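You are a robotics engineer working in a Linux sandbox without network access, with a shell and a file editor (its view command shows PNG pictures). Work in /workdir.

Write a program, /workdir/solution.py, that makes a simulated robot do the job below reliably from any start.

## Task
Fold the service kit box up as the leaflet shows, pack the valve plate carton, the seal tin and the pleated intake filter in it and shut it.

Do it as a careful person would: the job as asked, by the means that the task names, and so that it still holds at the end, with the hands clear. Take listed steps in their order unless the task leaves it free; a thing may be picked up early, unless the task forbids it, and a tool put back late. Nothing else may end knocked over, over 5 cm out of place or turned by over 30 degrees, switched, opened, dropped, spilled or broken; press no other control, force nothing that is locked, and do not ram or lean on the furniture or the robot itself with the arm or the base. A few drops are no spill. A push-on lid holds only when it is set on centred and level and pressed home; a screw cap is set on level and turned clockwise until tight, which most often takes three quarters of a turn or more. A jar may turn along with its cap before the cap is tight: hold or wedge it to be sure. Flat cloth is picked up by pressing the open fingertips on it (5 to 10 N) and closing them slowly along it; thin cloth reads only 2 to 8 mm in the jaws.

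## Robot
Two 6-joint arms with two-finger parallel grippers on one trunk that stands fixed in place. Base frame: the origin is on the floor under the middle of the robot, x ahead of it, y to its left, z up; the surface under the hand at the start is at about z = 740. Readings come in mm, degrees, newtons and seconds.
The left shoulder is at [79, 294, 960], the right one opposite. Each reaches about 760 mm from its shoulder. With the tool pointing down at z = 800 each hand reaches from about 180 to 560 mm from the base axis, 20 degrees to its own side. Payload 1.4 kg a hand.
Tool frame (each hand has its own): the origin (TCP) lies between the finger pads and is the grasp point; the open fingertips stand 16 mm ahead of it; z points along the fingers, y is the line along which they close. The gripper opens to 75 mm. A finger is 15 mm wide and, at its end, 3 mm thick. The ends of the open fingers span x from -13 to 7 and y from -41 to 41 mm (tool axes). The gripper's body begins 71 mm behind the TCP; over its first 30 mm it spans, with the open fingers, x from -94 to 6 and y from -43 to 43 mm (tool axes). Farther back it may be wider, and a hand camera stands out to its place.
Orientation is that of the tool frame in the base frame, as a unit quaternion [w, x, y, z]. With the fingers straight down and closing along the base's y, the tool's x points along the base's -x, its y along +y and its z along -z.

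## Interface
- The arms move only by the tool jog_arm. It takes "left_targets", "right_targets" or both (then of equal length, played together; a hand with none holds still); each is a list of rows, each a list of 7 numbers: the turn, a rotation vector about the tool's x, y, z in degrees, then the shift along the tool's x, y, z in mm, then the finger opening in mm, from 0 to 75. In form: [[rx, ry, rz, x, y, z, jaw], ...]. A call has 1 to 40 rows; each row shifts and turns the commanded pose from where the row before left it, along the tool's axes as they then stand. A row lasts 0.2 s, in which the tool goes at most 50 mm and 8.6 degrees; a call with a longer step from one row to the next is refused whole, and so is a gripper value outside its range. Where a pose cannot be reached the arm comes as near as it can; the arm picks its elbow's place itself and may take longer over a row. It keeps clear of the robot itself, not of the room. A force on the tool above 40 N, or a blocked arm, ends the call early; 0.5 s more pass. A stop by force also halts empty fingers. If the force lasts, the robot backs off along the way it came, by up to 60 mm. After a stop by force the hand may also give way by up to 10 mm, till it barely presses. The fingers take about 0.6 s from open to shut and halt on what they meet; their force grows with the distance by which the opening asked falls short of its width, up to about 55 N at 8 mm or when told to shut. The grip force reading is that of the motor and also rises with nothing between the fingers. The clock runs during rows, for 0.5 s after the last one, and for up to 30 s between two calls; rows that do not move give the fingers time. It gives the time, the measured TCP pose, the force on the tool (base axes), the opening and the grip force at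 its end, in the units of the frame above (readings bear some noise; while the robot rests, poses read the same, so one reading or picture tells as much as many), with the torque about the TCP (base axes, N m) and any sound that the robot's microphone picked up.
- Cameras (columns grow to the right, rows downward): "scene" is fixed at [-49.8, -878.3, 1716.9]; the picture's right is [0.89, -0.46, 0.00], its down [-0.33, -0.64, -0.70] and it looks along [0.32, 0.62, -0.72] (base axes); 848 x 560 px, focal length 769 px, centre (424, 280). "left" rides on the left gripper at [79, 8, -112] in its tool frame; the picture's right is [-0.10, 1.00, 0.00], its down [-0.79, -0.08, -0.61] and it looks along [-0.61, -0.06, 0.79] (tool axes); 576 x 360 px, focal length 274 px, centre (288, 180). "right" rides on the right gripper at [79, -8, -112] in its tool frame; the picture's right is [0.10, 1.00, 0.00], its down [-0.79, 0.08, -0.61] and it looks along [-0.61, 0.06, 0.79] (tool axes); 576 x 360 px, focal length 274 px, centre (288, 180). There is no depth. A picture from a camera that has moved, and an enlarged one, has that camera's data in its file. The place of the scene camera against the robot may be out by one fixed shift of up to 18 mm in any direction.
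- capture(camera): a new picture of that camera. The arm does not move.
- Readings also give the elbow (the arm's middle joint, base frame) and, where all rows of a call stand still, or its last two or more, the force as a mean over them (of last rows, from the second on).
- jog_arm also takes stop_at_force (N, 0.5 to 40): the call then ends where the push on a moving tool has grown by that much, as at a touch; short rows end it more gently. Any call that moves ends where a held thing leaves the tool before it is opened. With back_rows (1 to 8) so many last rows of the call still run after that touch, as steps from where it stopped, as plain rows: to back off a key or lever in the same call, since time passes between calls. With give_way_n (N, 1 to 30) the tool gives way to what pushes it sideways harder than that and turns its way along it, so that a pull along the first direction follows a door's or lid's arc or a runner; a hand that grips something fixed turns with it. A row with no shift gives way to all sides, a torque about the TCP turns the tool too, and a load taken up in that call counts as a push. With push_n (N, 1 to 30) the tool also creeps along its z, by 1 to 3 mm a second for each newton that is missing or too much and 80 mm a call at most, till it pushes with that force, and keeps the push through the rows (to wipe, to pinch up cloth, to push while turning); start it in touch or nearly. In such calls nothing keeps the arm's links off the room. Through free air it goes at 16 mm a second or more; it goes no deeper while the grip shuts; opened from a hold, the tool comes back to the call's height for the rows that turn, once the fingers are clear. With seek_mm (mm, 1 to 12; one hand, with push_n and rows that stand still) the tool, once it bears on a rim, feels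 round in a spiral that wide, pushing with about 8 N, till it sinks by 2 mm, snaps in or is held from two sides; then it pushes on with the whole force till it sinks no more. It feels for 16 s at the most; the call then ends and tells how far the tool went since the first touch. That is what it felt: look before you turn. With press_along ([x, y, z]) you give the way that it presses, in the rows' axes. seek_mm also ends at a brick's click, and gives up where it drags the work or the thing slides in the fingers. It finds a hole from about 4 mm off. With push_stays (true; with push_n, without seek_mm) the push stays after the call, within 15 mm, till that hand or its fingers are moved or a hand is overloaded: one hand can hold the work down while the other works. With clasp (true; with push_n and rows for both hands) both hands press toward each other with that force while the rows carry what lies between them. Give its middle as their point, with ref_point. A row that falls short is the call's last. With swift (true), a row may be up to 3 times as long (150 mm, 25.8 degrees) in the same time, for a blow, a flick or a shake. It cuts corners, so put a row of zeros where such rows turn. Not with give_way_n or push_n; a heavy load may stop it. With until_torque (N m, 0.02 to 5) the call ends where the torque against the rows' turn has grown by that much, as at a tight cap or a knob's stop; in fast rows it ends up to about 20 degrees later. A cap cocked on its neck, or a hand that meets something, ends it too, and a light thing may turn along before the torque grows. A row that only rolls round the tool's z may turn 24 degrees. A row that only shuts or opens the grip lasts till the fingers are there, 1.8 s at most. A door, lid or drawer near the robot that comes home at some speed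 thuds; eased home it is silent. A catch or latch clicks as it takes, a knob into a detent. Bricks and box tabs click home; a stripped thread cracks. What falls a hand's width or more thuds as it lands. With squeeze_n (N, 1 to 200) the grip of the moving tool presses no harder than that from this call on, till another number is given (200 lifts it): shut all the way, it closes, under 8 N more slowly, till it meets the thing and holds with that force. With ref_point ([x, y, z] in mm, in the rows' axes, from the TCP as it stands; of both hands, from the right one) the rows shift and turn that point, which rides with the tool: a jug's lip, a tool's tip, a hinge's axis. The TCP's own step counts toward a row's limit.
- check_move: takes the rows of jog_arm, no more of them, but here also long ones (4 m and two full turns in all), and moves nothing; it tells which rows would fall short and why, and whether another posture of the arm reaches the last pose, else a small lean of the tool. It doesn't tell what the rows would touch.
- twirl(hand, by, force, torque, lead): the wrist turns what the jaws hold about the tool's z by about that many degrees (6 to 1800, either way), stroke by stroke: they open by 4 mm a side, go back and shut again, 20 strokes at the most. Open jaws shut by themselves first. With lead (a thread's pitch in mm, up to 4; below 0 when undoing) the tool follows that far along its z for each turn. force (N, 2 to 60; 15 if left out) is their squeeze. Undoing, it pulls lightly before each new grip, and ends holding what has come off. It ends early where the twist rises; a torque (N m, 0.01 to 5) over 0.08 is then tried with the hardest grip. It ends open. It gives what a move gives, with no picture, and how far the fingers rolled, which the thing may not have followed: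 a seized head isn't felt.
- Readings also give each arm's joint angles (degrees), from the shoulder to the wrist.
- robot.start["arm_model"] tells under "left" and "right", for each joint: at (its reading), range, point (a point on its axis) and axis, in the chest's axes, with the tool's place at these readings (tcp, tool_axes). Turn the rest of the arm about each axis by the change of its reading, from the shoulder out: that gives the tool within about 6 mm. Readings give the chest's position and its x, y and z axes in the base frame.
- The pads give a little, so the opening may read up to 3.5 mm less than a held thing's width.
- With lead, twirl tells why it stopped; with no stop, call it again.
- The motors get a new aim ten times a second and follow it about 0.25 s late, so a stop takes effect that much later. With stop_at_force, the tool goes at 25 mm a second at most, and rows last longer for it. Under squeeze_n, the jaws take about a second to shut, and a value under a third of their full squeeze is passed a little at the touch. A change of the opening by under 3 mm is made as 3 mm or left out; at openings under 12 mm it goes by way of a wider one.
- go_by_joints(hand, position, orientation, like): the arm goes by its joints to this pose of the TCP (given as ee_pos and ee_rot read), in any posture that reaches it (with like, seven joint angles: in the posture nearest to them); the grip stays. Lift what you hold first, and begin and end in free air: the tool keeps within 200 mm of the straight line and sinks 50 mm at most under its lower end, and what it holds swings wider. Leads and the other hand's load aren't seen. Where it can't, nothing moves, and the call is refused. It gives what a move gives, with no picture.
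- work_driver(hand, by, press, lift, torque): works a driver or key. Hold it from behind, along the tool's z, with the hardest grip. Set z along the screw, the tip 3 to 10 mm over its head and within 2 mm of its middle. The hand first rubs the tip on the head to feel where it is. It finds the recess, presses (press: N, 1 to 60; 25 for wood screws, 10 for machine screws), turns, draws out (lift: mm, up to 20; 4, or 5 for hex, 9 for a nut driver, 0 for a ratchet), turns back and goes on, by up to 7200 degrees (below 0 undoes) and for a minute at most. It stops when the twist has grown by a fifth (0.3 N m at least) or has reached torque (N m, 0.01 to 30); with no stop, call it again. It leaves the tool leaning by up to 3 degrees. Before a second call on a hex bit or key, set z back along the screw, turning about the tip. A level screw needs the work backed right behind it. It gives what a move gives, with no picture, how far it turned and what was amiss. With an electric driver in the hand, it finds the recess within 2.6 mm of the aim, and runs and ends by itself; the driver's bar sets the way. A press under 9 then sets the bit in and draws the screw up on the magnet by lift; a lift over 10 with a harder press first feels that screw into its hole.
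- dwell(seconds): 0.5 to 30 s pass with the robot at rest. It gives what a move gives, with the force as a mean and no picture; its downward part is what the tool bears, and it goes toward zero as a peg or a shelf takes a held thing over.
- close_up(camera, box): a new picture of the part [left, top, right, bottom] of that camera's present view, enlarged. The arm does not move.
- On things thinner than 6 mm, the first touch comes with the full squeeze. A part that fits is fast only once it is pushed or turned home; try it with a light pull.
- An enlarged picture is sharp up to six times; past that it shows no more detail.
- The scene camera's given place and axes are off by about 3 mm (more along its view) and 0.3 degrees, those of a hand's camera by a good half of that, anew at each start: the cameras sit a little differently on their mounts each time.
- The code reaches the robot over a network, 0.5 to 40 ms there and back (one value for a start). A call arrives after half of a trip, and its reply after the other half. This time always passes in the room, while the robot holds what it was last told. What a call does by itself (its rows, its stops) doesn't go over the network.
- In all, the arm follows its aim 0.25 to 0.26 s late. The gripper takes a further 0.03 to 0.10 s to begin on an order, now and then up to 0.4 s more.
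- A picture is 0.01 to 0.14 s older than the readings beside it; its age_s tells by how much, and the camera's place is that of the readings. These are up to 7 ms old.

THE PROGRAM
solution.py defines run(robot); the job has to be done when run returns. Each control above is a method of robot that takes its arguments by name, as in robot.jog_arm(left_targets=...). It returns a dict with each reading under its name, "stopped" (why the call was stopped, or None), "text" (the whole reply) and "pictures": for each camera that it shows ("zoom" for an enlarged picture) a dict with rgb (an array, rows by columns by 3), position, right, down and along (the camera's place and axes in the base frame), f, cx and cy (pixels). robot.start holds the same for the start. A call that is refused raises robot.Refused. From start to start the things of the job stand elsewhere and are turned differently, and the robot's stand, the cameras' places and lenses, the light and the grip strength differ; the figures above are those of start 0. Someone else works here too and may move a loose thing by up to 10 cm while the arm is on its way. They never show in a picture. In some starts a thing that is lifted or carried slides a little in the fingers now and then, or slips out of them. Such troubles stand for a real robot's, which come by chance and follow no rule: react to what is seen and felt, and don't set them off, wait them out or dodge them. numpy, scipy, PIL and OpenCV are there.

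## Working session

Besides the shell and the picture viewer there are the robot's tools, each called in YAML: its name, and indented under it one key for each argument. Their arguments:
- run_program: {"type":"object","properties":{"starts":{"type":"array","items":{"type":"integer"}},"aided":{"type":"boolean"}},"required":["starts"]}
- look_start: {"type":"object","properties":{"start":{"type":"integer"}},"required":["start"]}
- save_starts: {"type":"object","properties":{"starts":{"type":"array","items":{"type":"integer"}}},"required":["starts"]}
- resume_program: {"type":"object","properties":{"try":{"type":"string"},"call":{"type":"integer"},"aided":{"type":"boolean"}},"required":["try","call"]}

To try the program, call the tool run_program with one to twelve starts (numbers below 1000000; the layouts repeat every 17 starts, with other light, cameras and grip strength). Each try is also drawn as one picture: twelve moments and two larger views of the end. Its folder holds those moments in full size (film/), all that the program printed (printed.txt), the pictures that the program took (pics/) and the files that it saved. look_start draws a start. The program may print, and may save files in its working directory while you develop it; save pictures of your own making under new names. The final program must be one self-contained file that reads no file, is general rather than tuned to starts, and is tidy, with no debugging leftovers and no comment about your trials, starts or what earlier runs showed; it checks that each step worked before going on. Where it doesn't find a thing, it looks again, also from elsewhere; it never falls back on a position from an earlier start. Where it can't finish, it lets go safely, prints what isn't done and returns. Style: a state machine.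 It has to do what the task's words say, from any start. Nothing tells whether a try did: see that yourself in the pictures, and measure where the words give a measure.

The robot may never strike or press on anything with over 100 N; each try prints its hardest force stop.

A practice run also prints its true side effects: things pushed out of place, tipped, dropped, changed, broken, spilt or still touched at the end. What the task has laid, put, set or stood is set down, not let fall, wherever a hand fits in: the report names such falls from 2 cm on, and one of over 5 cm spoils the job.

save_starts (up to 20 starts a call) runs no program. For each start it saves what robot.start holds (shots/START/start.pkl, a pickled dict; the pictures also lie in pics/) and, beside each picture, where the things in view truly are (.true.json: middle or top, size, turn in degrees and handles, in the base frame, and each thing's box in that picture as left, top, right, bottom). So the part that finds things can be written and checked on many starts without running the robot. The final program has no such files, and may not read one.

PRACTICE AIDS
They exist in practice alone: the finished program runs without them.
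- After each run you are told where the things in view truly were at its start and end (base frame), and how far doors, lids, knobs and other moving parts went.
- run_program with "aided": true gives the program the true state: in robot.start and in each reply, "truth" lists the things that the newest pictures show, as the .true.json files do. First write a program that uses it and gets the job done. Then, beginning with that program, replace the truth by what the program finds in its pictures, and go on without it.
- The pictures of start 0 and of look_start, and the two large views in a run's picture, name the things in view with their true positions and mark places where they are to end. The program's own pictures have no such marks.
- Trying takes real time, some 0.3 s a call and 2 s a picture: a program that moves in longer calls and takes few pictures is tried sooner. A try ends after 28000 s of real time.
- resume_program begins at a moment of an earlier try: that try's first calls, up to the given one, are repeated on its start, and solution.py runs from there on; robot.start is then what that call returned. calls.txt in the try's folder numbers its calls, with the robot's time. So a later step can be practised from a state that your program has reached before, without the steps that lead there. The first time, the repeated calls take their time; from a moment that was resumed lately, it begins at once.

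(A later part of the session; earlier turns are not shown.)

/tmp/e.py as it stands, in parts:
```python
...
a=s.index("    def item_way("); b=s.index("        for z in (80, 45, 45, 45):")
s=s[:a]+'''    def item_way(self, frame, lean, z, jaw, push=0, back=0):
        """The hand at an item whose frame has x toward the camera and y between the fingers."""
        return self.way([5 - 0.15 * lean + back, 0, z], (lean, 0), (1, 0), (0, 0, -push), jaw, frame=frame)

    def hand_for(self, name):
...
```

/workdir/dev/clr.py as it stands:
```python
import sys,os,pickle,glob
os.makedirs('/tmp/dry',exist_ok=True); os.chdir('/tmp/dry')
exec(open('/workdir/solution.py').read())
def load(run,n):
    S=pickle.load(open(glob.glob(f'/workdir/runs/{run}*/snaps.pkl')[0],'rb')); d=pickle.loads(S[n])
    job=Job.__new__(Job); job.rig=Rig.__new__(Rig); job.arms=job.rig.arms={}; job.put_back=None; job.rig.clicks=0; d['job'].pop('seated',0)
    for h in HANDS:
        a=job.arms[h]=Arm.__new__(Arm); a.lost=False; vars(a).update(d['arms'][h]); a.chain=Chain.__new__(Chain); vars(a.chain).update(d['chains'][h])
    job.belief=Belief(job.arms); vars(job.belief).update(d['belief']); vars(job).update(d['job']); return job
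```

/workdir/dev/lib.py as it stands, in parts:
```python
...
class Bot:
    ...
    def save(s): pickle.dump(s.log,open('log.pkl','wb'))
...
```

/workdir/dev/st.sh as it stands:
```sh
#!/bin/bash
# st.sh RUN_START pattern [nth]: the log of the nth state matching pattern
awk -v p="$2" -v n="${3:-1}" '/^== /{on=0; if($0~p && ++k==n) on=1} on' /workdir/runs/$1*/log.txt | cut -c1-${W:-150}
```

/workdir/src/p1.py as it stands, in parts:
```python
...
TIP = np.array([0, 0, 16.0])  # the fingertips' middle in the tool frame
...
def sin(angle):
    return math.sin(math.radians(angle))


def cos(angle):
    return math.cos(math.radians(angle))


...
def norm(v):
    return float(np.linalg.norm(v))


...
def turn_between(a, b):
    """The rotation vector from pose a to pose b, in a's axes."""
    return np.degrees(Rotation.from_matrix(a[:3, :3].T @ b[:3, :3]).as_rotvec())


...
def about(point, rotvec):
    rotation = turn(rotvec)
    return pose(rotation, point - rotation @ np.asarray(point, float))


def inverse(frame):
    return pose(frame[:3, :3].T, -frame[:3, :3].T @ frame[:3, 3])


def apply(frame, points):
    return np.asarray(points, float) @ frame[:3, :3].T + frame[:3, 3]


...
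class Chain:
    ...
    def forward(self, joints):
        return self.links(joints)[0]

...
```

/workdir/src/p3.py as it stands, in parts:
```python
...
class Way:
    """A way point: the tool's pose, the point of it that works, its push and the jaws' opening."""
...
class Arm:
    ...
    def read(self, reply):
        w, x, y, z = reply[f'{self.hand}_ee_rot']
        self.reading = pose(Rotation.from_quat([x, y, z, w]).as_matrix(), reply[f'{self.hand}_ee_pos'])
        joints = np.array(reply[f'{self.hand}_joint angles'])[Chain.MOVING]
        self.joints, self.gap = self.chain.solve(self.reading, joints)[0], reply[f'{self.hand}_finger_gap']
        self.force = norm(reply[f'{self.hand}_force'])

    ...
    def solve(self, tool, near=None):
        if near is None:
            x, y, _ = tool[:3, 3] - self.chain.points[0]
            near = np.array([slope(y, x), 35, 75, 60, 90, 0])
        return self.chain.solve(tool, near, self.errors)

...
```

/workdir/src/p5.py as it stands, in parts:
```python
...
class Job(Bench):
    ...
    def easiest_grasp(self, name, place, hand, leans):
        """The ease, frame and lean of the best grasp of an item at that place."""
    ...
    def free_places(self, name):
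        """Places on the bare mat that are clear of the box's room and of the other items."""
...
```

run_program:
  starts: [1,3,5,7,8,12]
  aided: true

```text
start 1: the program ran to its end; ended at 1037 s after 629 calls; force stops 2, the hardest at 40 N; side effects: none; picture: runs/097_start1/film.png
truly, at the start (base frame, mm): service kit box middle [353.0, -59.0, 741.0], turned 165.0 degrees; valve plate carton middle [449.0, -418.0, 749.0], turned 100.0 degrees; service kit box inside top [353.0, -61.0, 743.0], turned 165.0 degrees; seal tin middle [325.0, 203.0, 750.0], turned -12.0 degrees; pleated intake filter middle [482.0, 158.0, 751.0], turned -19.0 degrees; service kit box back wall middle [328.0, -152.0, 741.0], turned to -0.0 degrees (shut 90.0, open 0.0); service kit box lid middle [304.0, -239.0, 741.0], turned to -0.0 degrees (shut 90.0, open 0.0); service kit box left back ear middle [435.0, -180.0, 741.0], turned to 0.0 degrees (shut 90.0, open 0.0); service kit box left lid wing middle [400.0, -268.0, 741.0], turned to 0.0 degrees (shut 90.0, open 0.0); service kit box left side middle [460.0, -88.0, 741.0], turned to 0.0 degrees (shut 90.0, open 0.0); service kit box right back ear middle [221.0, -123.0, 741.0], turned to 0.0 degrees (shut 90.0, open 0.0); service kit box right lid wing middle [207.0, -216.0, 741.0], turned to 0.0 degrees (shut 90.0, open 0.0); service kit box lid flap middle [282.0, -322.0, 741.0], turned to 0.0 degrees (shut 90.0, open 0.0); service kit box right front ear middle [272.0, 63.0, 741.0], turned to -0.0 degrees (shut 90.0, open 0.0); service kit box right side middle [246.0, -31.0, 741.0], turned to 0.0 degrees (shut 90.0, open 0.0); service kit box front wall middle [378.0, 33.0, 741.0],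 turned to -0.0 degrees (shut 90.0, open 0.0)
truly, at the end (base frame, mm): service kit box back wall middle [393.0, -89.0, 766.0], turned to 89.5 degrees (shut 90.0, open 0.0); service kit box lid middle [396.0, -23.0, 786.0], turned to 93.3 degrees (shut 90.0, open 0.0); service kit box right lid wing middle [317.0, -18.0, 768.0], turned to 100.0 degrees (shut 90.0, open 0.0); service kit box right side middle [309.0, -14.0, 766.0], turned to 89.5 degrees (shut 90.0, open 0.0); service kit box wall top middle [399.0, 51.0, 790.0], turned to 89.1 degrees (shut 90.0, open 0.0); service kit box front wall middle [399.0, 54.0, 766.0], turned to 89.4 degrees (shut 90.0, open 0.0); service kit box inner wall middle [399.0, 47.0, 766.0], turned to 90.0 degrees (shut 90.0, open 0.0); box leaflet middle [654.0, -155.0, 873.0], turned -91.0 degrees; service kit box left side middle [483.0, -21.0, 766.0], turned to 89.5 degrees (shut 90.0, open 0.0)
truly, parts that move: service kit box back wall turns from 90 (shut) to 0 (open) degrees: -0 at the start, -1 to 90.5 on the way, 89.5 at the end; service kit box lid turns from 90 (shut) to 0 (open) degrees: -0 at the start, -0.5 to 93.3 on the way, 93.3 at the end; service kit box left back ear turns from 90 (shut) to 0 (open) degrees: 0 at the start, -2 to 154.5 on the way, 89.5 at the end; service kit box left lid wing turns from 90 (shut) to 0 (open) degrees: 0 at the start, 0 to 170.2 on the way, 99.1 at the end; service kit box left side turns from 90 (shut) to 0 (open) degrees: 0 at the start, 0 to 135 on the way, 89.5 at the end; service kit box right back ear turns from 90 (shut) to 0 (open) degrees: 0 at the start, -9.8 to 154.9 on the way, 89.6 at the end; service kit box right lid wing turns from 90 (shut) to 0 (open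) degrees: 0 at the start, 0 to 172 on the way, 100 at the end; service kit box lid flap turns from 90 (shut) to 0 (open) degrees: 0 at the start, 0 to 111.8 on the way, 86.7 at the end
move_aside filter failed: stopped in row 1 (left hand): the force on the tool passed its limit at 40 N (the readings are from after the stop); the commanded pose is now the measured one
hook failed: stopped in row 9 (left hand): the arm was blocked; the commanded pose is now the measured one
end: calls 629 clock 1037.2 states 30

start 3: the program ran to its end; ended at 887 s after 551 calls; force stops 1, the hardest at 40 N; side effects: none; picture: runs/097_start3/film.png
truly, at the start (base frame, mm): service kit box middle [418.0, 14.0, 741.0], turned -178.0 degrees; valve plate carton middle [608.0, -255.0, 749.0], turned -49.0 degrees; service kit box inside top [418.0, 12.0, 743.0], turned -178.0 degrees; seal tin middle [483.0, 266.0, 750.0], turned 86.0 degrees; pleated intake filter middle [422.0, 343.0, 751.0], turned 15.0 degrees; service kit box right back ear middle [311.0, -84.0, 741.0], turned to 0.0 degrees (shut 90.0, open 0.0); service kit box right front ear middle [305.0, 108.0, 741.0], turned to -0.0 degrees (shut 90.0, open 0.0); service kit box right lid wing middle [323.0, -178.0, 741.0], turned to 0.0 degrees (shut 90.0, open 0.0); service kit box right side middle [308.0, 11.0, 741.0], turned to 0.0 degrees (shut 90.0, open 0.0); service kit box inner wall middle [414.0, 164.0, 741.0], turned to 0.0 degrees (shut 90.0, open 0.0); service kit box wall top middle [415.0, 137.0, 741.0], turned to -0.0 degrees (shut 90.0, open 0.0); service kit box back wall middle [421.0, -82.0, 741.0], turned to -0.0 degrees (shut 90.0, open 0.0); service kit box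 front wall middle [416.0, 109.0, 741.0], turned to -0.0 degrees (shut 90.0, open 0.0); service kit box lid middle [423.0, -172.0, 741.0], turned to -0.0 degrees (shut 90.0, open 0.0); service kit box lid flap middle [426.0, -258.0, 741.0], turned to 0.0 degrees (shut 90.0, open 0.0); service kit box left front ear middle [526.0, 114.0, 741.0], turned to -0.0 degrees (shut 90.0, open 0.0)
truly, at the end (base frame, mm): service kit box middle [407.0, -25.0, 741.0], turned 180.0 degrees; valve plate carton middle [635.0, -256.0, 749.0], turned 9.0 degrees; service kit box inside top [407.0, -27.0, 743.0], turned 180.0 degrees; seal tin middle [483.0, 266.0, 750.0], turned 86.0 degrees; pleated intake filter middle [422.0, 343.0, 751.0], turned 15.0 degrees; service kit box lid flap middle [405.0, -257.0, 849.0], turned to 55.0 degrees (shut 90.0, open 0.0); service kit box right lid wing middle [327.0, -190.0, 814.0], turned to 99.6 degrees (shut 90.0, open 0.0); service kit box lid middle [406.0, -197.0, 797.0], turned to -0.2 degrees (shut 90.0, open 0.0); service kit box left lid wing middle [486.0, -191.0, 815.0], turned to 95.1 degrees (shut 90.0, open 0.0); service kit box back wall middle [406.0, -118.0, 753.0], turned to 29.3 degrees (shut 90.0, open 0.0); service kit box right back ear middle [346.0, -93.0, 766.0], turned to 88.9 degrees (shut 90.0, open 0.0); service kit box left back ear middle [466.0, -94.0, 766.0], turned to 88.7 degrees (shut 90.0, open 0.0); service kit box wall top middle [407.0, 44.0, 790.0], turned to 80.3 degrees (shut 90.0, open 0.0); service kit box right side middle [320.0, -24.0, 766.0], turned to 88.9 degrees (shut 90.0, open 0.0); service kit box front wall middle [407.0, 47.0, 766.0], turned to 89.5 degrees (shut 90.0, open 0.0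); service kit box inner wall middle [407.0, 40.0, 767.0], turned to 98.7 degrees (shut 90.0, open 0.0)
truly, parts that move: service kit box right back ear turns from 90 (shut) to 0 (open) degrees: 0 at the start, -7.5 to 154.9 on the way, 88.9 at the end; service kit box right front ear turns from 90 (shut) to 0 (open) degrees: -0 at the start, -7.5 to 137.7 on the way, 89.6 at the end; service kit box right lid wing turns from 90 (shut) to 0 (open) degrees: 0 at the start, 0 to 172 on the way, 99.6 at the end; service kit box right side turns from 90 (shut) to 0 (open) degrees: 0 at the start, 0 to 138.2 on the way, 88.9 at the end; service kit box inner wall turns from 90 (shut) to 0 (open) degrees: 0 at the start, 0 to 109.9 on the way, 98.7 at the end; service kit box wall top turns from 90 (shut) to 0 (open) degrees: -0 at the start, -0 to 110.9 on the way, 80.3 at the end; service kit box back wall turns from 90 (shut) to 0 (open) degrees: -0 at the start, -1.8 to 68.5 on the way, 29.3 at the end; service kit box front wall turns from 90 (shut) to 0 (open) degrees: -0 at the start, -0 to 90.5 on the way, 89.5 at the end
move_aside carton failed: right hand out of reach, approached as far as the arm can: row 1 (row 1: the arm can't take that pose from this posture; short by 0.0 mm and 3.0 degrees)
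move_aside carton failed: the right hand cannot reach [ 606. -237.  835.]
move_aside carton failed: the right hand cannot reach [ 611. -279.  835.]
move_aside carton failed: the right hand cannot reach [ 603. -249.  835.]
move_aside carton failed: the right hand cannot reach [ 606. -237.  835.]
move_aside carton failed: the right hand cannot reach [ 610. -242.  835.]
move_aside carton failed: the right hand cannot reach [ 606. -243.  835.]
Not done: no success with move_aside carton - the box is not shut; not packed: carton, tin, filter
end: calls 551 clock 887.3 states 31

start 5: the program ran to its end; ended at 785 s after 442 calls; force stops 0; side effects: none; picture: runs/097_start5/film.png
truly, at the start (base frame, mm): service kit box middle [403.0, 43.0, 741.0], turned 177.0 degrees; valve plate carton middle [317.0, -491.0, 749.0], turned -99.0 degrees; service kit box inside top [403.0, 41.0, 743.0], turned 177.0 degrees; seal tin middle [386.0, 296.0, 750.0], turned 155.0 degrees; pleated intake filter middle [474.0, 399.0, 751.0], turned 150.0 degrees; service kit box right back ear middle [288.0, -46.0, 741.0], turned to 0.0 degrees (shut 90.0, open 0.0); service kit box right lid wing middle [293.0, -140.0, 741.0], turned to 0.0 degrees (shut 90.0, open 0.0); service kit box back wall middle [398.0, -53.0, 741.0], turned to -0.0 degrees (shut 90.0, open 0.0); service kit box lid middle [393.0, -143.0, 741.0], turned to -0.0 degrees (shut 90.0, open 0.0); service kit box right front ear middle [298.0, 147.0, 741.0], turned to -0.0 degrees (shut 90.0, open 0.0); service kit box inner wall middle [411.0, 193.0, 741.0], turned to 0.0 degrees (shut 90.0, open 0.0); service kit box wall top middle [410.0, 166.0, 741.0], turned to -0.0 degrees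 (shut 90.0, open 0.0); service kit box right side middle [293.0, 49.0, 741.0], turned to 0.0 degrees (shut 90.0, open 0.0); service kit box front wall middle [408.0, 139.0, 741.0], turned to -0.0 degrees (shut 90.0, open 0.0); service kit box lid flap middle [388.0, -229.0, 741.0], turned to 0.0 degrees (shut 90.0, open 0.0); service kit box left lid wing middle [493.0, -151.0, 741.0], turned to 0.0 degrees (shut 90.0, open 0.0)
truly, at the end (base frame, mm): service kit box middle [383.0, -3.0, 742.0], turned -178.0 degrees; valve plate carton middle [317.0, -491.0, 749.0], turned -99.0 degrees; service kit box inside top [383.0, -4.0, 743.0], turned -178.0 degrees; seal tin middle [386.0, 296.0, 750.0], turned 155.0 degrees; pleated intake filter middle [474.0, 399.0, 751.0], turned 150.0 degrees; service kit box lid flap middle [394.0, -275.0, 742.0], turned to 0.0 degrees (shut 90.0, open 0.0); service kit box right lid wing middle [291.0, -196.0, 742.0], turned to 0.3 degrees (shut 90.0, open 0.0); service kit box lid middle [390.0, -189.0, 742.0], turned to 0.1 degrees (shut 90.0, open 0.0); service kit box left lid wing middle [491.0, -188.0, 742.0], turned to 0.3 degrees (shut 90.0, open 0.0); service kit box inner wall middle [377.0, 124.0, 780.0], turned to 1.4 degrees (shut 90.0, open 0.0); service kit box right back ear middle [322.0, -74.0, 769.0], turned to 89.7 degrees (shut 90.0, open 0.0); service kit box back wall middle [387.0, -98.0, 742.0], turned to -0.1 degrees (shut 90.0, open 0.0); service kit box wall top middle [378.0, 117.0, 754.0], turned to 61.7 degrees (shut 90.0, open 0.0); service kit box right front ear middle [318.0, 69.0, 769.0], turned to 78.7 degrees (shut 90.0, open 0.0); service kit box front wall middle [379.0, 92.0, 746.0],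 turned to 11.2 degrees (shut 90.0, open 0.0); service kit box left back ear middle [449.0, -68.0, 769.0], turned to 89.6 degrees (shut 90.0, open 0.0)
truly, parts that move: service kit box right back ear turns from 90 (shut) to 0 (open) degrees: 0 at the start, -6.9 to 155.3 on the way, 89.7 at the end; service kit box right lid wing turns from 90 (shut) to 0 (open) degrees: 0 at the start, 0 to 0.3 on the way, 0.3 at the end; service kit box back wall turns from 90 (shut) to 0 (open) degrees: -0 at the start, -1.5 to 0.5 on the way, -0.1 at the end; service kit box lid turns from 90 (shut) to 0 (open) degrees: -0 at the start, -0.2 to 1.1 on the way, 0.1 at the end; service kit box right front ear turns from 90 (shut) to 0 (open) degrees: -0 at the start, -6.9 to 137.3 on the way, 78.7 at the end; service kit box inner wall turns from 90 (shut) to 0 (open) degrees: 0 at the start, -1 to 12.5 on the way, 1.4 at the end; service kit box wall top turns from 90 (shut) to 0 (open) degrees: -0 at the start, -0 to 109.8 on the way, 61.7 at the end; service kit box right side turns from 90 (shut) to 0 (open) degrees: 0 at the start, 0 to 137.9 on the way, 82.1 at the end
hook failed: stopped in row 9 (left hand): the arm was blocked; the commanded pose is now the measured one
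hook failed: stopped in row 9 (left hand): the arm was blocked; the commanded pose is now the measured one
hook failed: stopped in row 9 (left hand): the arm was blocked; the commanded pose is now the measured one
hook failed: stopped in row 9 (left hand): the arm was blocked; the commanded pose is now the measured one
hook failed: stopped in row 9 (left hand): the arm was blocked; the commanded pose is now the measured one
hook failed: stopped in row 9 (left hand): the arm was blocked; the commanded pose is now the measured one
hook failed: stopped in row 9 (left hand): the arm was blocked; the commanded pose is now the measured one
Not done: no success with hook - the box is not shut; not packed: carton, tin, filter
end: calls 442 clock 785.3 states 22

start 7: the program ran to its end; ended at 251 s after 188 calls; force stops 0; side effects: none; picture: runs/097_start7/film.png
truly, at the start (base frame, mm): service kit box middle [354.0, -6.0, 741.0], turned 158.0 degrees; valve plate carton middle [268.0, -383.0, 749.0], turned -140.0 degrees; service kit box inside top [354.0, -8.0, 743.0], turned 158.0 degrees; seal tin middle [272.0, 253.0, 750.0], turned 45.0 degrees; pleated intake filter middle [493.0, 283.0, 751.0], turned -54.0 degrees; service kit box right front ear middle [289.0, 126.0, 741.0], turned to -0.0 degrees (shut 90.0, open 0.0); service kit box right back ear middle [216.0, -52.0, 741.0], turned to 0.0 degrees (shut 90.0, open 0.0); service kit box back wall middle [318.0, -94.0, 741.0], turned to -0.0 degrees (shut 90.0, open 0.0); service kit box right lid wing middle [189.0, -143.0, 741.0], turned to 0.0 degrees (shut 90.0, open 0.0); service kit box front wall middle [391.0, 82.0, 741.0], turned to -0.0 degrees (shut 90.0,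 open 0.0); service kit box wall top middle [401.0, 108.0, 741.0], turned to -0.0 degrees (shut 90.0, open 0.0); service kit box right side middle [252.0, 36.0, 741.0], turned to 0.0 degrees (shut 90.0, open 0.0); service kit box lid middle [283.0, -178.0, 741.0], turned to -0.0 degrees (shut 90.0, open 0.0); service kit box inner wall middle [412.0, 133.0, 741.0], turned to 0.0 degrees (shut 90.0, open 0.0); service kit box left back ear middle [420.0, -136.0, 741.0], turned to 0.0 degrees (shut 90.0, open 0.0); service kit box lid flap middle [250.0, -258.0, 741.0], turned to 0.0 degrees (shut 90.0, open 0.0)
truly, at the end (base frame, mm): service kit box middle [354.0, -6.0, 741.0], turned 158.0 degrees; valve plate carton middle [298.0, -374.0, 749.0], turned -141.0 degrees; service kit box inside top [354.0, -8.0, 743.0], turned 158.0 degrees; pleated intake filter middle [493.0, 283.0, 751.0], turned -54.0 degrees; service kit box lid flap middle [250.0, -258.0, 741.0], turned to 0.0 degrees (shut 90.0, open 0.0); service kit box left lid wing middle [374.0, -219.0, 741.0], turned to 0.0 degrees (shut 90.0, open 0.0); service kit box lid middle [283.0, -178.0, 741.0], turned to -0.0 degrees (shut 90.0, open 0.0); service kit box right lid wing middle [189.0, -143.0, 741.0], turned to 0.0 degrees (shut 90.0, open 0.0); service kit box left back ear middle [420.0, -136.0, 741.0], turned to 0.0 degrees (shut 90.0, open 0.0); service kit box inner wall middle [412.0, 133.0, 741.0], turned to 0.0 degrees (shut 90.0, open 0.0); service kit box back wall middle [318.0, -94.0, 741.0], turned to -0.0 degrees (shut 90.0, open 0.0); service kit box wall top middle [401.0, 108.0, 741.0], turned to -0.0 degrees (shut 90.0, open 0.0); service kit box front wall middle [391.0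, 82.0, 741.0], turned to -0.0 degrees (shut 90.0, open 0.0); service kit box right back ear middle [216.0, -52.0, 741.0], turned to 0.0 degrees (shut 90.0, open 0.0); service kit box left side middle [456.0, -48.0, 741.0], turned to 0.0 degrees (shut 90.0, open 0.0); service kit box left front ear middle [494.0, 42.0, 741.0], turned to -0.0 degrees (shut 90.0, open 0.0)
truly, parts that move: service kit box right front ear turns from 90 (shut) to 0 (open) degrees: -0 at the start, -0 to -0 on the way, -0 at the end; service kit box right back ear turns from 90 (shut) to 0 (open) degrees: 0 at the start, 0 to 0 on the way, 0 at the end; service kit box back wall turns from 90 (shut) to 0 (open) degrees: -0 at the start, -0 to -0 on the way, -0 at the end; service kit box right lid wing turns from 90 (shut) to 0 (open) degrees: 0 at the start, 0 to 0 on the way, 0 at the end; service kit box front wall turns from 90 (shut) to 0 (open) degrees: -0 at the start, -0 to -0 on the way, -0 at the end; service kit box wall top turns from 90 (shut) to 0 (open) degrees: -0 at the start, -0 to -0 on the way, -0 at the end; service kit box right side turns from 90 (shut) to 0 (open) degrees: 0 at the start, 0 to 0 on the way, 0 at the end; service kit box lid turns from 90 (shut) to 0 (open) degrees: -0 at the start, -0 to -0 on the way, -0 at the end
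move_aside carton failed: there is no free place for the carton
move_aside carton failed: there is no free place for the carton
move_aside carton failed: there is no free place for the carton
move_aside carton failed: there is no free place for the carton
move_aside carton failed: there is no free place for the carton
move_aside carton failed: there is no free place for the carton
move_aside carton failed: there is no free place for the carton
Not done: no success with move_aside carton - the box is not shut; not packed: carton, tin, filter
end: calls 188 clock 251.0 states 9

start 8: the program ran to its end; ended at 895 s after 547 calls; force stops 1, the hardest at 40 N; side effects: none; picture: runs/097_start8/film.png
truly, at the start (base frame, mm): service kit box middle [467.0, -16.0, 741.0], turned 166.0 degrees; valve plate carton middle [529.0, -448.0, 749.0], turned 149.0 degrees; service kit box inside top [466.0, -18.0, 743.0], turned 166.0 degrees; seal tin middle [359.0, 323.0, 750.0], turned -147.0 degrees; pleated intake filter middle [512.0, 214.0, 751.0], turned -92.0 degrees; service kit box right front ear middle [383.0, 105.0, 741.0], turned to -0.0 degrees (shut 90.0, open 0.0); service kit box inner wall middle [502.0, 130.0, 741.0], turned to 0.0 degrees (shut 90.0, open 0.0); service kit box wall top middle [496.0, 104.0, 741.0], turned to -0.0 degrees (shut 90.0, open 0.0); service kit box right back ear middle [337.0, -82.0, 741.0], turned to 0.0 degrees (shut 90.0, open 0.0); service kit box front wall middle [489.0, 77.0, 741.0], turned to -0.0 degrees (shut 90.0, open 0.0); service kit box right lid wing middle [325.0, -176.0, 741.0], turned to 0.0 degrees (shut 90.0, open 0.0); service kit box right side middle [359.0, 10.0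, 741.0], turned to 0.0 degrees (shut 90.0, open 0.0); service kit box back wall middle [444.0, -109.0, 741.0], turned to -0.0 degrees (shut 90.0, open 0.0); service kit box lid middle [422.0, -197.0, 741.0], turned to 0.0 degrees (shut 90.0, open 0.0); service kit box left front ear middle [597.0, 52.0, 741.0], turned to -0.0 degrees (shut 90.0, open 0.0); service kit box lid flap middle [402.0, -280.0, 741.0], turned to 0.0 degrees (shut 90.0, open 0.0)
truly, at the end (base frame, mm): service kit box middle [404.0, -29.0, 741.0], turned 179.0 degrees; service kit box right back ear middle [343.0, -96.0, 766.0], turned to 89.4 degrees (shut 90.0, open 0.0); service kit box back wall middle [402.0, -101.0, 766.0], turned to 87.3 degrees (shut 90.0, open 0.0); service kit box wall top middle [405.0, 40.0, 790.0], turned to 90.3 degrees (shut 90.0, open 0.0); service kit box right lid wing middle [324.0, -31.0, 772.0], turned to 96.9 degrees (shut 90.0, open 0.0); service kit box lid middle [404.0, -36.0, 790.0], turned to 91.9 degrees (shut 90.0, open 0.0); service kit box front wall middle [405.0, 43.0, 766.0], turned to 89.4 degrees (shut 90.0, open 0.0); service kit box right side middle [317.0, -27.0, 766.0], turned to 89.3 degrees (shut 90.0, open 0.0); service kit box inner wall middle [405.0, 36.0, 766.0], turned to 88.8 degrees (shut 90.0, open 0.0); service kit box lid flap middle [405.0, 32.0, 772.0], turned to 87.6 degrees (shut 90.0, open 0.0); service kit box left side middle [491.0, -30.0, 766.0], turned to 89.3 degrees (shut 90.0, open 0.0)
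truly, parts that move: service kit box right front ear turns from 90 (shut) to 0 (open) degrees: -0 at the start, -8.9 to 137.9 on the way, 90 at the end; service kit box inner wall turns from 90 (shut) to 0 (open) degrees: 0 at the start, 0 to 109.2 on the way, 88.8 at the end; service kit box wall top turns from 90 (shut) to 0 (open) degrees: -0 at the start, -0 to 111.9 on the way, 90.3 at the end; service kit box right back ear turns from 90 (shut) to 0 (open) degrees: 0 at the start, -8.9 to 154.9 on the way, 89.4 at the end; service kit box front wall turns from 90 (shut) to 0 (open) degrees: -0 at the start, -0 to 90.5 on the way, 89.4 at the end; service kit box right lid wing turns from 90 (shut) to 0 (open) degrees: 0 at the start, 0 to 168.1 on the way, 96.9 at the end; service kit box right side turns from 90 (shut) to 0 (open) degrees: 0 at the start, 0 to 138.8 on the way, 89.3 at the end; service kit box back wall turns from 90 (shut) to 0 (open) degrees: -0 at the start, -1 to 90.5 on the way, 87.3 at the end
end: calls 547 clock 895.0 states 28

start 12: the program ran to its end; ended at 920 s after 560 calls; force stops 1, the hardest at 40 N; side effects: none; picture: runs/097_start12/film.png
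truly, at the start (base frame, mm): service kit box middle [389.0, 83.0, 741.0], turned 180.0 degrees; valve plate carton middle [466.0, -392.0, 749.0], turned -173.0 degrees; service kit box inside top [389.0, 81.0, 743.0], turned 180.0 degrees; seal tin middle [345.0, 322.0, 750.0], turned 12.0 degrees; pleated intake filter middle [435.0, 335.0, 751.0], turned 116.0 degrees; service kit box right lid wing middle [288.0, -106.0, 741.0], turned to 0.0 degrees (shut 90.0, open 0.0); service kit box wall top middle [390.0, 206.0, 741.0], turned to -0.0 degrees (shut 90.0, open 0.0); service kit box inner wall middle [390.0, 233.0, 741.0], turned to 0.0 degrees (shut 90.0, open 0.0); service kit box front wall middle [390.0, 178.0, 741.0], turned to -0.0 degrees (shut 90.0, open 0.0); service kit box right front ear middle [279.0, 181.0, 741.0], turned to -0.0 degrees (shut 90.0, open 0.0); service kit box lid middle [389.0, -104.0, 741.0], turned to -0.0 degrees (shut 90.0, open 0.0); service kit box right back ear middle [279.0, -12.0, 741.0], turned to 0.0 degrees (shut 90.0, open 0.0); service kit box back wall middle [389.0, -13.0, 741.0], turned to -0.0 degrees (shut 90.0, open 0.0); service kit box lid flap middle [388.0, -190.0, 741.0], turned to 0.0 degrees (shut 90.0, open 0.0); service kit box right side middle [279.0, 83.0, 741.0], turned to 0.0 degrees (shut 90.0, open 0.0); service kit box left front ear middle [500.0, 180.0, 741.0], turned to -0.0 degrees (shut 90.0, open 0.0)
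truly, at the end (base frame, mm): service kit box inside top [396.0, -39.0, 743.0], turned 177.0 degrees; service kit box right back ear middle [333.0, -102.0, 766.0], turned to 89.6 degrees (shut 90.0, open 0.0); service kit box back wall middle [392.0, -110.0, 766.0], turned to 87.6 degrees (shut 90.0, open 0.0); service kit box right lid wing middle [317.0, -38.0, 768.0], turned to 99.9 degrees (shut 90.0, open 0.0); service kit box lid middle [396.0, -44.0, 786.0], turned to 95.2 degrees (shut 90.0, open 0.0); service kit box right side middle [309.0, -33.0, 766.0], turned to 89.7 degrees (shut 90.0, open 0.0); service kit box wall top middle [399.0, 31.0, 790.0], turned to 83.4 degrees (shut 90.0, open 0.0); service kit box front wall middle [400.0, 35.0, 766.0], turned to 89.4 degrees (shut 90.0, open 0.0); service kit box inner wall middle [399.0, 27.0, 767.0], turned to 95.7 degrees (shut 90.0, open 0.0); service kit box lid flap middle [399.0, 23.0, 763.0], turned to 84.4 degrees (shut 90.0, open 0.0); service kit box left side middle [482.0, -42.0, 766.0], turned to 89.7 degrees (shut 90.0, open 0.0)
truly, parts that move: service kit box right lid wing turns from 90 (shut) to 0 (open) degrees: 0 at the start, 0 to 172 on the way, 99.9 at the end; service kit box wall top turns from 90 (shut) to 0 (open) degrees: -0 at the start, -0 to 111.6 on the way, 83.4 at the end; service kit box inner wall turns from 90 (shut) to 0 (open) degrees: 0 at the start, 0 to 105.4 on the way, 95.7 at the end; service kit box front wall turns from 90 (shut) to 0 (open) degrees: -0 at the start, -0 to 92.5 on the way, 89.4 at the end; service kit box right front ear turns from 90 (shut) to 0 (open) degrees: -0 at the start, -7.6 to 137.6 on the way, 89.6 at the end; service kit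 box lid turns from 90 (shut) to 0 (open) degrees: -0 at the start, -0.6 to 95.3 on the way, 95.2 at the end; service kit box right back ear turns from 90 (shut) to 0 (open) degrees: 0 at the start, -7.6 to 155.1 on the way, 89.6 at the end; service kit box back wall turns from 90 (shut) to 0 (open) degrees: -0 at the start, -0.9 to 90.5 on the way, 87.6 at the end
end: calls 560 clock 919.8 states 28
```

```bash
cd /workdir; W=130 dev/st.sh 097_start5 hook 1 | grep -v "survey\|park\|hold:" | head -24; for s in 1 3 8 12; do echo "-- $s"; grep "hook:159\|hook:160\|hook:161\|TEXT.*blocked" runs/097_start$s/log.txt | cut -c1-110 | grep "f\[\|TEXT"; done
```

```text
== 202 t=383 hook
 204 hook:1589 l[5,-121,18] e[2,0,-0] g44 |
  look 206 r 143/0 box4,-14,-2 front=14(13) top=58(62)
 213 hook:1589 l[3,-121,18] e[0,1,0] g44 |
  look 214 l 216/0 box4,-15,-2
 215 hook:1592 l[3,-121,20] e[0,-1,-1] g44 |
 216 hook:1593 grip l[2,-119,19] e[-1,1,-1] g2 |
 217 hook:1594 grip l[2,-119,19] e[-1,1,-1] g2 |
 218 hook:1596 l[2,-125,10] e[-1,-5,0] f[0,-8,-1] g2 | front=1 top=79 inner=8
 219 hook:1597 r[3,154,0] e[3,4,-3] f[0,7,-23]F25 g0 |
  TEXT 220 stopped in row 5 (left hand): the arm was blocked
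  TEXT 221 stopped in row 9 (left hand): the arm was blocked
  TEXT 222 stopped in row 9 (left hand): the arm was blocked
  TEXT 223 stopped in row 9 (left hand): the arm was blocked
 223 hook:1599 l[1,-120,11] e[0,0,0] g2 | top=89
TROUBLE 223 stopped in row 9 (left hand): the arm was blocked; the commanded pose is now the measured one
 224 withdraw:1214 l[2,-124,12] e[1,-4,1] g22 | front=10 top=72 inner=2
 227 withdraw:1214 r[0,142,8] e[0,-8,5] g20 |
  look 235 l 330/8 box5,-13,-2 front=12(12) top=60(62) inner=3(1)
  look 235 r 307/0 box5,-14,-2
  look 235 l 209/3 box5,-14,-2
  look 235 r 163/0 box5,-15,-2
-- 1
 282 hook:1596 l[4,-124,8] e[1,-4,-2] f[0,-8,-1] g2 | front=2 top=77 inner=8
 283 hook:1597 r[6,155,-1] e[5,5,-4] f[0,7,-23]F26 g0 |
  TEXT 284 stopped in row 5 (left hand): the arm was blocked
  TEXT 285 stopped in row 9 (left hand): the arm was blocked
  TEXT 286 stopped in row 9 (left hand): the arm was blocked
  TEXT 287 stopped in row 9 (left hand): the arm was blocked
 315 hook:1596 l[3,-125,12] e[0,-5,2] f[0,-8,-1] g2 | front=-0 top=79 inner=8
 316 hook:1597 r[1,153,1] e[1,4,-2] f[0,7,-23]F25 g0 |
 317 hook:1599 l[2,-125,14] e[-1,-5,4] f[0,-12,-2]F10 g2 | top=87 inner=12
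 318 hook:1599 l[2,-124,15] e[-1,-4,5] f[0,-13,-2]F9 g2 | top=95
 319 hook:1599 l[1,-123,16] e[-2,-3,6] f[0,-14,-2]F12 g2 | top=101 inner=14
 320 hook:1599 l[1,-122,17] e[-2,-2,7] f[0,-16,-2]F13 g2 | top=105 inner=18
 321 hook:1599 l[1,-122,17] e[-2,-2,7] f[0,-18,-2]F13 g2 | inner=24
 322 hook:1599 l[2,-124,17] e[-1,-4,7] f[0,-20,-2]F15 g2 | top=83 inner=52
-- 3
 249 hook:1596 l[5,-124,10] e[2,-4,-0] f[0,-8,-1] g2 | front=0 top=80 inner=8
 250 hook:1597 r[2,154,0] e[2,4,-3] f[0,7,-23]F25 g0 |
 251 hook:1599 l[5,-125,10] e[2,-5,0] f[0,-12,-2]F7 g2 | top=87 inner=11
 252 hook:1599 l[5,-124,11] e[2,-4,1] f[0,-13,-2]F9 g2 | top=96
 253 hook:1599 l[5,-123,12] e[2,-3,2] f[0,-14,-2]F10 g2 | top=102 inner=14
 254 hook:1599 l[4,-122,13] e[1,-2,3] f[0,-16,-2]F11 g2 | top=106 inner=17
 255 hook:1599 l[5,-123,13] e[2,-3,3] f[0,-18,-2]F12 g2 | inner=23
 256 hook:1599 l[5,-124,14] e[2,-4,4] f[0,-20,-2]F12 g2 | top=96 inner=40
-- 8
 232 hook:1596 l[7,-125,8] e[4,-5,-2] f[0,-8,-1] g2 | front=3 top=78 inner=8
 233 hook:1597 r[2,155,0] e[2,6,-3] f[0,7,-23]F26 g0 |
 234 hook:1599 l[8,-126,7] e[5,-6,-3] f[0,-12,-1]F8 g2 | top=87 inner=11
 235 hook:1599 l[8,-126,8] e[5,-6,-2] f[0,-13,-2]F9 g2 | top=95
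 236 hook:1599 l[8,-126,8] e[5,-6,-2] f[0,-14,-2]F9 g2 | front=0 top=103 inner=14
 237 hook:1599 l[8,-125,12] e[5,-5,2] f[0,-16,-2]F11 g2 | front=5 fe+=83
 238 hook:1599 l[8,-125,16] e[5,-5,6] f[0,-17,-2]F13 g2 | front=9 inner=17 fe+=86
 239 hook:1599 l[9,-126,20] e[6,-6,10] f[0,-19,-2]F16 g2 | front=14 top=90 inner=32 fe+=88
-- 12
  TEXT 109 stopped in row 2 (right hand): the arm was blocked (hand on something outside)
 251 hook:1596 l[6,-125,10] e[3,-5,0] f[0,-8,-1] g2 | front=3 top=78 inner=7
 252 hook:1597 r[1,155,1] e[2,5,-2] f[0,7,-23]F27 g0 |
 253 hook:1599 l[6,-126,9] e[3,-6,-1] f[0,-12,-1]F8 g2 | top=87 inner=11
 254 hook:1599 l[6,-125,10] e[3,-5,0] f[0,-13,-2]F7 g2 | top=95
 255 hook:1599 l[6,-125,11] e[3,-5,1] f[0,-14,-2]F8 g2 | top=102 inner=14
 256 hook:1599 l[6,-124,15] e[3,-4,5] f[0,-16,-2]F10 g2 | top=104 fe+=82
 257 hook:1599 l[6,-124,18] e[3,-4,8] f[0,-18,-2]F12 g2 | front=9 inner=17 fe+=84
 258 hook:1599 l[7,-125,20] e[4,-5,10] f[0,-20,-2]F15 g2 | front=11 top=95 inner=29
  TEXT 346 stopped in row 1 (right hand): the arm was blocked (hand on something outside)
```

```bash
cd /workdir && cat > /tmp/q.py <<'EOF'
exec(open('/workdir/dev/clr.py').read())
np.set_printoptions(precision=1,suppress=True,linewidth=170)
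for run,n in (('097_start5',202),('097_start3',None),('097_start8',None)):
    if n is None: n=int(re.search(r'== (\d+) t=\d+ hook',open(f'/workdir/runs/{run}/log.txt').read())[1])
    j=load(run,n); a=j.arms['left']; self=j; print(run,j.belief.place,a.errors)
    def way(angle, crease, along=12, jaw=0, pull=0):
        box, crease = self.belief.box, np.array([3 * self.near, *crease])
        tips = crease + along * np.array([0, -cos(angle), sin(angle)])
        tool = self.way(tips, (0, angle - 90)).tool @ about(TIP, [0, -26, 0])
        return Way(tool, apply(inverse(tool) @ box, crease), box[:3, :3] @ [0, -pull, -pull / 8], jaw)
    for angle,pull in ((88,8),(100, 12), (110, 13), (118, 14.2), (125, 15.8), (131, 17.5), (137, 19.5)):
        w=way(angle,(-120,10),pull=pull); q=a.solve(w.tool)[0]; L=a.load(q,w.point,w.push); T0,T1=a.chain.forward(q),a.chain.forward(q+L)
        print('  ',angle,q,L,(T1-T0)[:3,3],round(norm((T1-T0)[:3,3])),round(norm(turn_between(T0,T1))),T0[:3,3])
EOF
python /tmp/q.py; grep -B2 "TEXT 109\|TEXT 346" runs/097_start12/log.txt | cut -c1-130; grep -B1 -A1 "TEXT.*force" runs/097_start{1,3,8,12}/log.txt -h | cut -c1-130
```

```text
097_start5 [363.4 -28.6 178.3] [ 2.1 -0.6 -0.1 -3.8 -1.   0.5]
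   88 [ 35.1  25.8 126.1   9.9 104.3  32.9] [-1.8  0.9  1.7  7.4  7.3 -2.3] [-22.8  54.7  -8.7] 60 13 [351.  117.4 769.5]
   100 [ 40.4  31.3 116.5  22.1 114.9  35. ] [-2.7  1.6  2.7 12.1  9.9 -3.3] [-33.   82.3   3.2] 89 21 [352.2 113.  772. ]
   110 [ 44.2  37.7 107.4  33.  122.8  37.6] [-2.9  1.8  3.  13.3  9.3 -3.3] [-30.5  83.9  13.7] 90 22 [353.6 108.8 773.5]
   118 [ 46.8  43.7  99.2  42.5 128.5  40.4] [-3.2  2.   3.2 14.3  8.5 -3.3] [-27.4  83.3  21.4] 90 23 [354.8 105.2 774.2]
   125 [ 48.7  49.7  91.3  51.5 133.   43.3] [-3.5  2.3  3.5 15.2  7.7 -3.3] [-24.4  82.3  27.3] 90 24 [355.9 101.9 774.4]
   131 [ 50.1  55.4  83.8  59.9 136.5  46.3] [-3.9  2.6  3.7 15.8  6.7 -3.3] [-21.5  80.3  30.9] 89 25 [357.   98.9 774.2]
   137 [ 51.3  61.6  75.5  69.1 139.7  49.7] [-4.3  2.9  3.9 16.1  5.3 -3.2] [-18.5  77.4  32.5] 86 26 [358.1  96.  773.7]
097_start3 [361.8 -27.8 176.9] [ 0.9 -0.5  0.4  1.1  0.9  1.7]
   88 [ 36.   25.6 125.8   4.6 101.7  29.9] [-1.8  0.9  1.6  7.1  7.5 -2.3] [-19.1  54.9 -13.2] 60 13 [364.9  93.9 776.1]
   100 [ 41.4  30.9 116.6  16.2 112.6  32. ] [-2.7  1.5  2.6 11.7 10.2 -3.3] [-29.6  84.5  -4.4] 90 20 [364.2  88.1 774.7]
   110 [ 45.3  37.  107.8  26.7 120.7  34.6] [-2.9  1.7  2.9 13.   9.6 -3.3] [-28.4  87.5   6. ] 92 22 [363.6  83.7 772.6]
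   118 [ 47.9  42.9  99.9  35.9 126.6  37.3] [-3.2  2.   3.2 14.   8.9 -3.3] [-26.2  88.1  14. ] 93 23 [363.   80.5 770.4]
   125 [ 49.9  48.8  92.3  44.6 131.3  40.2] [-3.6  2.2  3.4 14.9  8.1 -3.3] [-23.9  88.1  20.4] 94 24 [362.4  78.1 768.1]
   131 [ 51.4  54.3  85.   52.9 135.   43.2] [-4.   2.5  3.7 15.5  7.1 -3.3] [-21.6  86.9  24.8] 93 25 [361.9  76.2 765.9]
   137 [ 52.7  60.4  77.1  61.9 138.3  46.7] [-4.4  2.8  3.9 15.9  5.7 -3.3] [-19.1  84.5  27.2] 91 25 [361.4  74.7 763.6]
097_start8 [361.2 -28.4 175.5] [ 0.2  0.  -0.1  2.8  1.2 -0.7]
   88 [ 36.4  25.4 125.8   2.7 100.7  30.7] [-1.9  0.9  1.5  6.8  7.6 -2.3] [-16.3  54.6 -14.6] 59 13 [368.1  84.2 779.1]
   100 [ 41.9  30.4 117.1  13.8 111.8  32.7] [-2.8  1.5  2.5 11.3 10.4 -3.3] [-26.6  84.8  -7.2] 89 20 [367.   78.  776.5]
   110 [ 45.9  36.4 108.6  23.9 120.2  35.2] [-3.   1.7  2.8 12.6  9.9 -3.3] [-25.9  88.6   2.8] 92 21 [366.   73.4 773.3]
   118 [ 48.6  42.1 100.9  32.8 126.3  37.9] [-3.3  1.9  3.1 13.6  9.2 -3.3] [-24.2  89.7  10.7] 94 23 [365.   70.4 770.1]
   125 [ 50.6  47.8  93.5  41.3 131.1  40.7] [-3.7  2.2  3.4 14.6  8.4 -3.3] [-22.3  90.3  17.2] 95 24 [364.1  68.1 766.9]
   131 [ 52.1  53.3  86.5  49.3 135.   43.7] [-4.1  2.5  3.6 15.3  7.5 -3.3] [-20.2  89.6  21.7] 94 25 [363.3  66.5 764. ]
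   137 [ 53.4  59.3  78.8  58.1 138.4  47.1] [-4.5  2.8  3.8 15.7  6.1 -3.2] [-17.9  87.7  24.4] 93 25 [362.5  65.3 761. ]
 107 pry:1390 r[-66,55,-2] e[7,0,-5] f[4,0,-25]F21 g61 | side-=25
 108 pry:1390 r[-69,54,-3] e[4,-1,-6] f[4,0,-25]F20 g55 | side-=29
  TEXT 109 stopped in row 2 (right hand): the arm was blocked (hand on something outside)
--
 344 pry:1390 r[-55,201,1] e[6,1,-2] f[4,0,-25]F22 g59 | wing-=26
 345 pry:1390 r[-55,201,1] e[7,1,-2] f[4,0,-25]F22 g58 | wing-=30
  TEXT 346 stopped in row 1 (right hand): the arm was blocked (hand on something outside)
 37 set_down:1292 l[-114,-266,7] e[3,2,5] f[0,0,-3] g44 | filter=532,166,751,0
  TEXT 38 stopped in row 1 (left hand): the force on the tool passed its limit at 40 N 
 38 set_down:1296 grip l[-114,-267,4] e[0,0,0] g55 |
--
 370 pry:1378 r[54,198,3] e[1,-2,0] f[-4,0,-20]F22 g75 |
  TEXT 371 stopped in row 1 (right hand): the force on the tool passed its limit at 40 N 
 372 pry:1380 grip r[55,198,3] e[2,-2,-0] f[-4,0,-20]F23 g71 |
--
 375 pry:1380 grip r[-1,225,2] e[-1,0,-1] f[0,-4,-20]F23 g73 |
  TEXT 376 stopped in row 1 (right hand): the force on the tool passed its limit at 40 N 
 377 pry:1390 r[-1,227,1] e[-1,6,-2] f[0,-4,-25]F27 g58 |
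--
 300 pry:1378 r[56,200,2] e[3,0,-1] f[-4,0,-20]F22 g75 |
  TEXT 301 stopped in row 1 (right hand): the force on the tool passed its limit at 40 N 
 302 pry:1380 grip r[56,200,2] e[3,0,-1] f[-4,0,-20]F25 g71 |
--
 317 pry:1380 grip r[55,199,3] e[1,-1,-0] f[-4,0,-20]F24 g68 |
  TEXT 318 stopped in row 1 (right hand): the force on the tool passed its limit at 40 N 
 319 pry:1390 r[62,201,0] e[8,1,-3] f[-4,0,-25]F29 g56 |
```

```bash
cd /workdir && W=170 dev/st.sh 097_start3 move_aside 1 | grep -v "survey\|park" | head -24;  W=170 dev/st.sh 097_start3 move_aside 2 | grep -v "survey\|park" | head -20; W=170 dev/st.sh 097_start7 move_aside 1 | grep -v "survey\|park" | head -20; cat > /tmp/q.py <<'EOF'
exec(open('/workdir/dev/clr.py').read())
from PIL import Image
n=int(re.search(r'== (\d+) t=\d+ move',open(f'/workdir/runs/097_start7/log.txt').read())[1])
j=load('097_start7',n); im=np.zeros((*j.bare.shape,3),'u1'); im[j.bare]=(0,120,0)
for p in j.free_places('carton'):
    e=[j.easiest_grasp('carton',p,'right',[l])[0] for l in (15,25)]; im[int((p[1]+700)/10),int((p[0]-150)/10)]=(255,255,255) if max(e)>12 else (255,0,0)
for k,v in j.items.items(): im[int((v[1]+700)/10),int((v[0]-150)/10)]=(0,0,255)
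Image.fromarray(im.transpose(1,0,2)[::-1,::-1]).resize((141*7,55*7),Image.NEAREST).save('/tmp/m.png'); print(j.items,j.belief.place)
EOF
python /tmp/q.py
```

```text
== 6 t=4 move_aside carton items [('carton', '597,-261,130'), ('tin', '477,262,0'), ('filter', '417,341,0')]
 8 pick:1264 r[-168,254,80] e[-1,-1,-0] g75 |
  look 9 r FAILED 0/0 box-7,-2,-1
 10 pick:1264 r[-160,250,43] e[2,3,-2] g75 |
  look 11 r FAILED 12/19 box-7,-2,-1
 12 pick:1264 r[-175,259,48] e[-3,-2,3] g75 |
  look 13 r FAILED 0/0 box-7,-2,-1
 14 pick:1277 r[-179,272,31] e[0,-2,-1] g75 |
 18 pick:1279 r[-176,273,6] e[3,-1,2] g75 |
 19 pick:1280 grip r[-180,272,5] e[-1,-1,1] g61 |
 20 set_down:1289 r[-205,274,14] e[10,-1,-11] g61 | carton=632,-256,757,3
 24 set_down:1291 r[-208,275,9] e[7,0,-3] g61 | carton=635,-256,753,2
 25 set_down:1292 r[-207,274,3] e[8,0,1] f[0,0,-3] g61 | carton=635,-256,749,0
  TEXT 26 right hand out of reach, : row 1 (row 1: the arm can't take that pose from this posture; short by 0.0 mm and 3.0 degrees)
 26 set_down:1296 grip r[-208,273,6] e[0,0,0] g72 |
TROUBLE 26 right hand out of reach, approached as far as the arm can: row 1 (row 1: the arm can't take that pose from this posture; short by 0.0 mm and 3.0 degrees)
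 27 withdraw:1214 r[-207,274,5] e[1,1,-1] g75 lag[0,4,-7,7,1,1] |
  look 35 l 254/0 box-8,-3,-1
  look 35 r 301/0 box-7,-2,-1
  look 35 l 155/0 box-8,-2,-1
  look 35 r 174/0 box-8,-2,-1
== 494 t=813 move_aside carton items [('carton', '609,-258,99'), ('tin', '477,262,0'), ('filter', '417,341,0')]
TROUBLE 494 the right hand cannot reach [ 606. -237.  835.]
 495 withdraw:1214 r[3,-69,92] e[-2,0,3] g70 |
  look 502 l 238/0 box-8,-4,-1 top=90(80) inner=90(99)
  look 502 r 343/0 box-9,-5,-1 top=90(80) inner=90(99)
  look 502 l 137/0 box-9,-4,-1 top=90(80) inner=90(99)
  look 502 r 224/2 box-9,-5,-1 top=90(80) inner=90(99)
== 6 t=3 move_aside carton items [('carton', '273,-383,41'), ('tin', '280,253,0'), ('filter', '502,283,0')]
 8 pick:1264 r[-70,369,79] e[1,0,-1] g75 |
  look 9 r 105/1 box7,-2,-1
 10 pick:1264 r[-63,382,44] e[1,0,-1] g75 |
  look 11 r 49/0 box7,-2,-1
 12 pick:1277 r[-59,390,31] e[1,0,-1] g75 |
 16 pick:1279 r[-59,391,6] e[2,1,2] g75 |
 17 pick:1280 grip r[-59,391,6] e[1,2,2] g58 |
TROUBLE 17 there is no free place for the carton
 18 set_down:1289 r[-60,391,24] e[1,1,-1] g58 | carton=268,-382,767,1
 22 set_down:1291 r[-64,387,11] e[-4,-2,-1] g58 | carton=274,-380,754,2
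 23 set_down:1292 r[-65,386,5] e[-5,-3,3] f[0,0,-3] g58 | carton=274,-380,749,0
 24 set_down:1296 grip r[-65,386,6] e[-4,-3,4] f[0,0,-3] g69 |
 25 set_down:1297 r[-64,388,74] e[-3,-1,-1] g69 |
 26 set_down:1298 r[-62,389,90] e[-1,-1,0] g75 |
 27 withdraw:1214 r[-62,389,90] e[-1,0,0] g75 |
  look 34 l 203/0 box8,-2,-1
  look 34 r 233/0 box8,-2,-1
  look 34 l 119/0 box8,-1,-1
  look 34 r 142/0 box8,-2,-1
{'carton': array([ 272.74609287, -382.66245508,   41.        ]), 'tin': array([280.05863367, 252.61967677,   0.        ]), 'filter': array([501.98096917, 282.57653019,   0.        ])} [363.20394535  -5.62678963 156.9142855 ]
```

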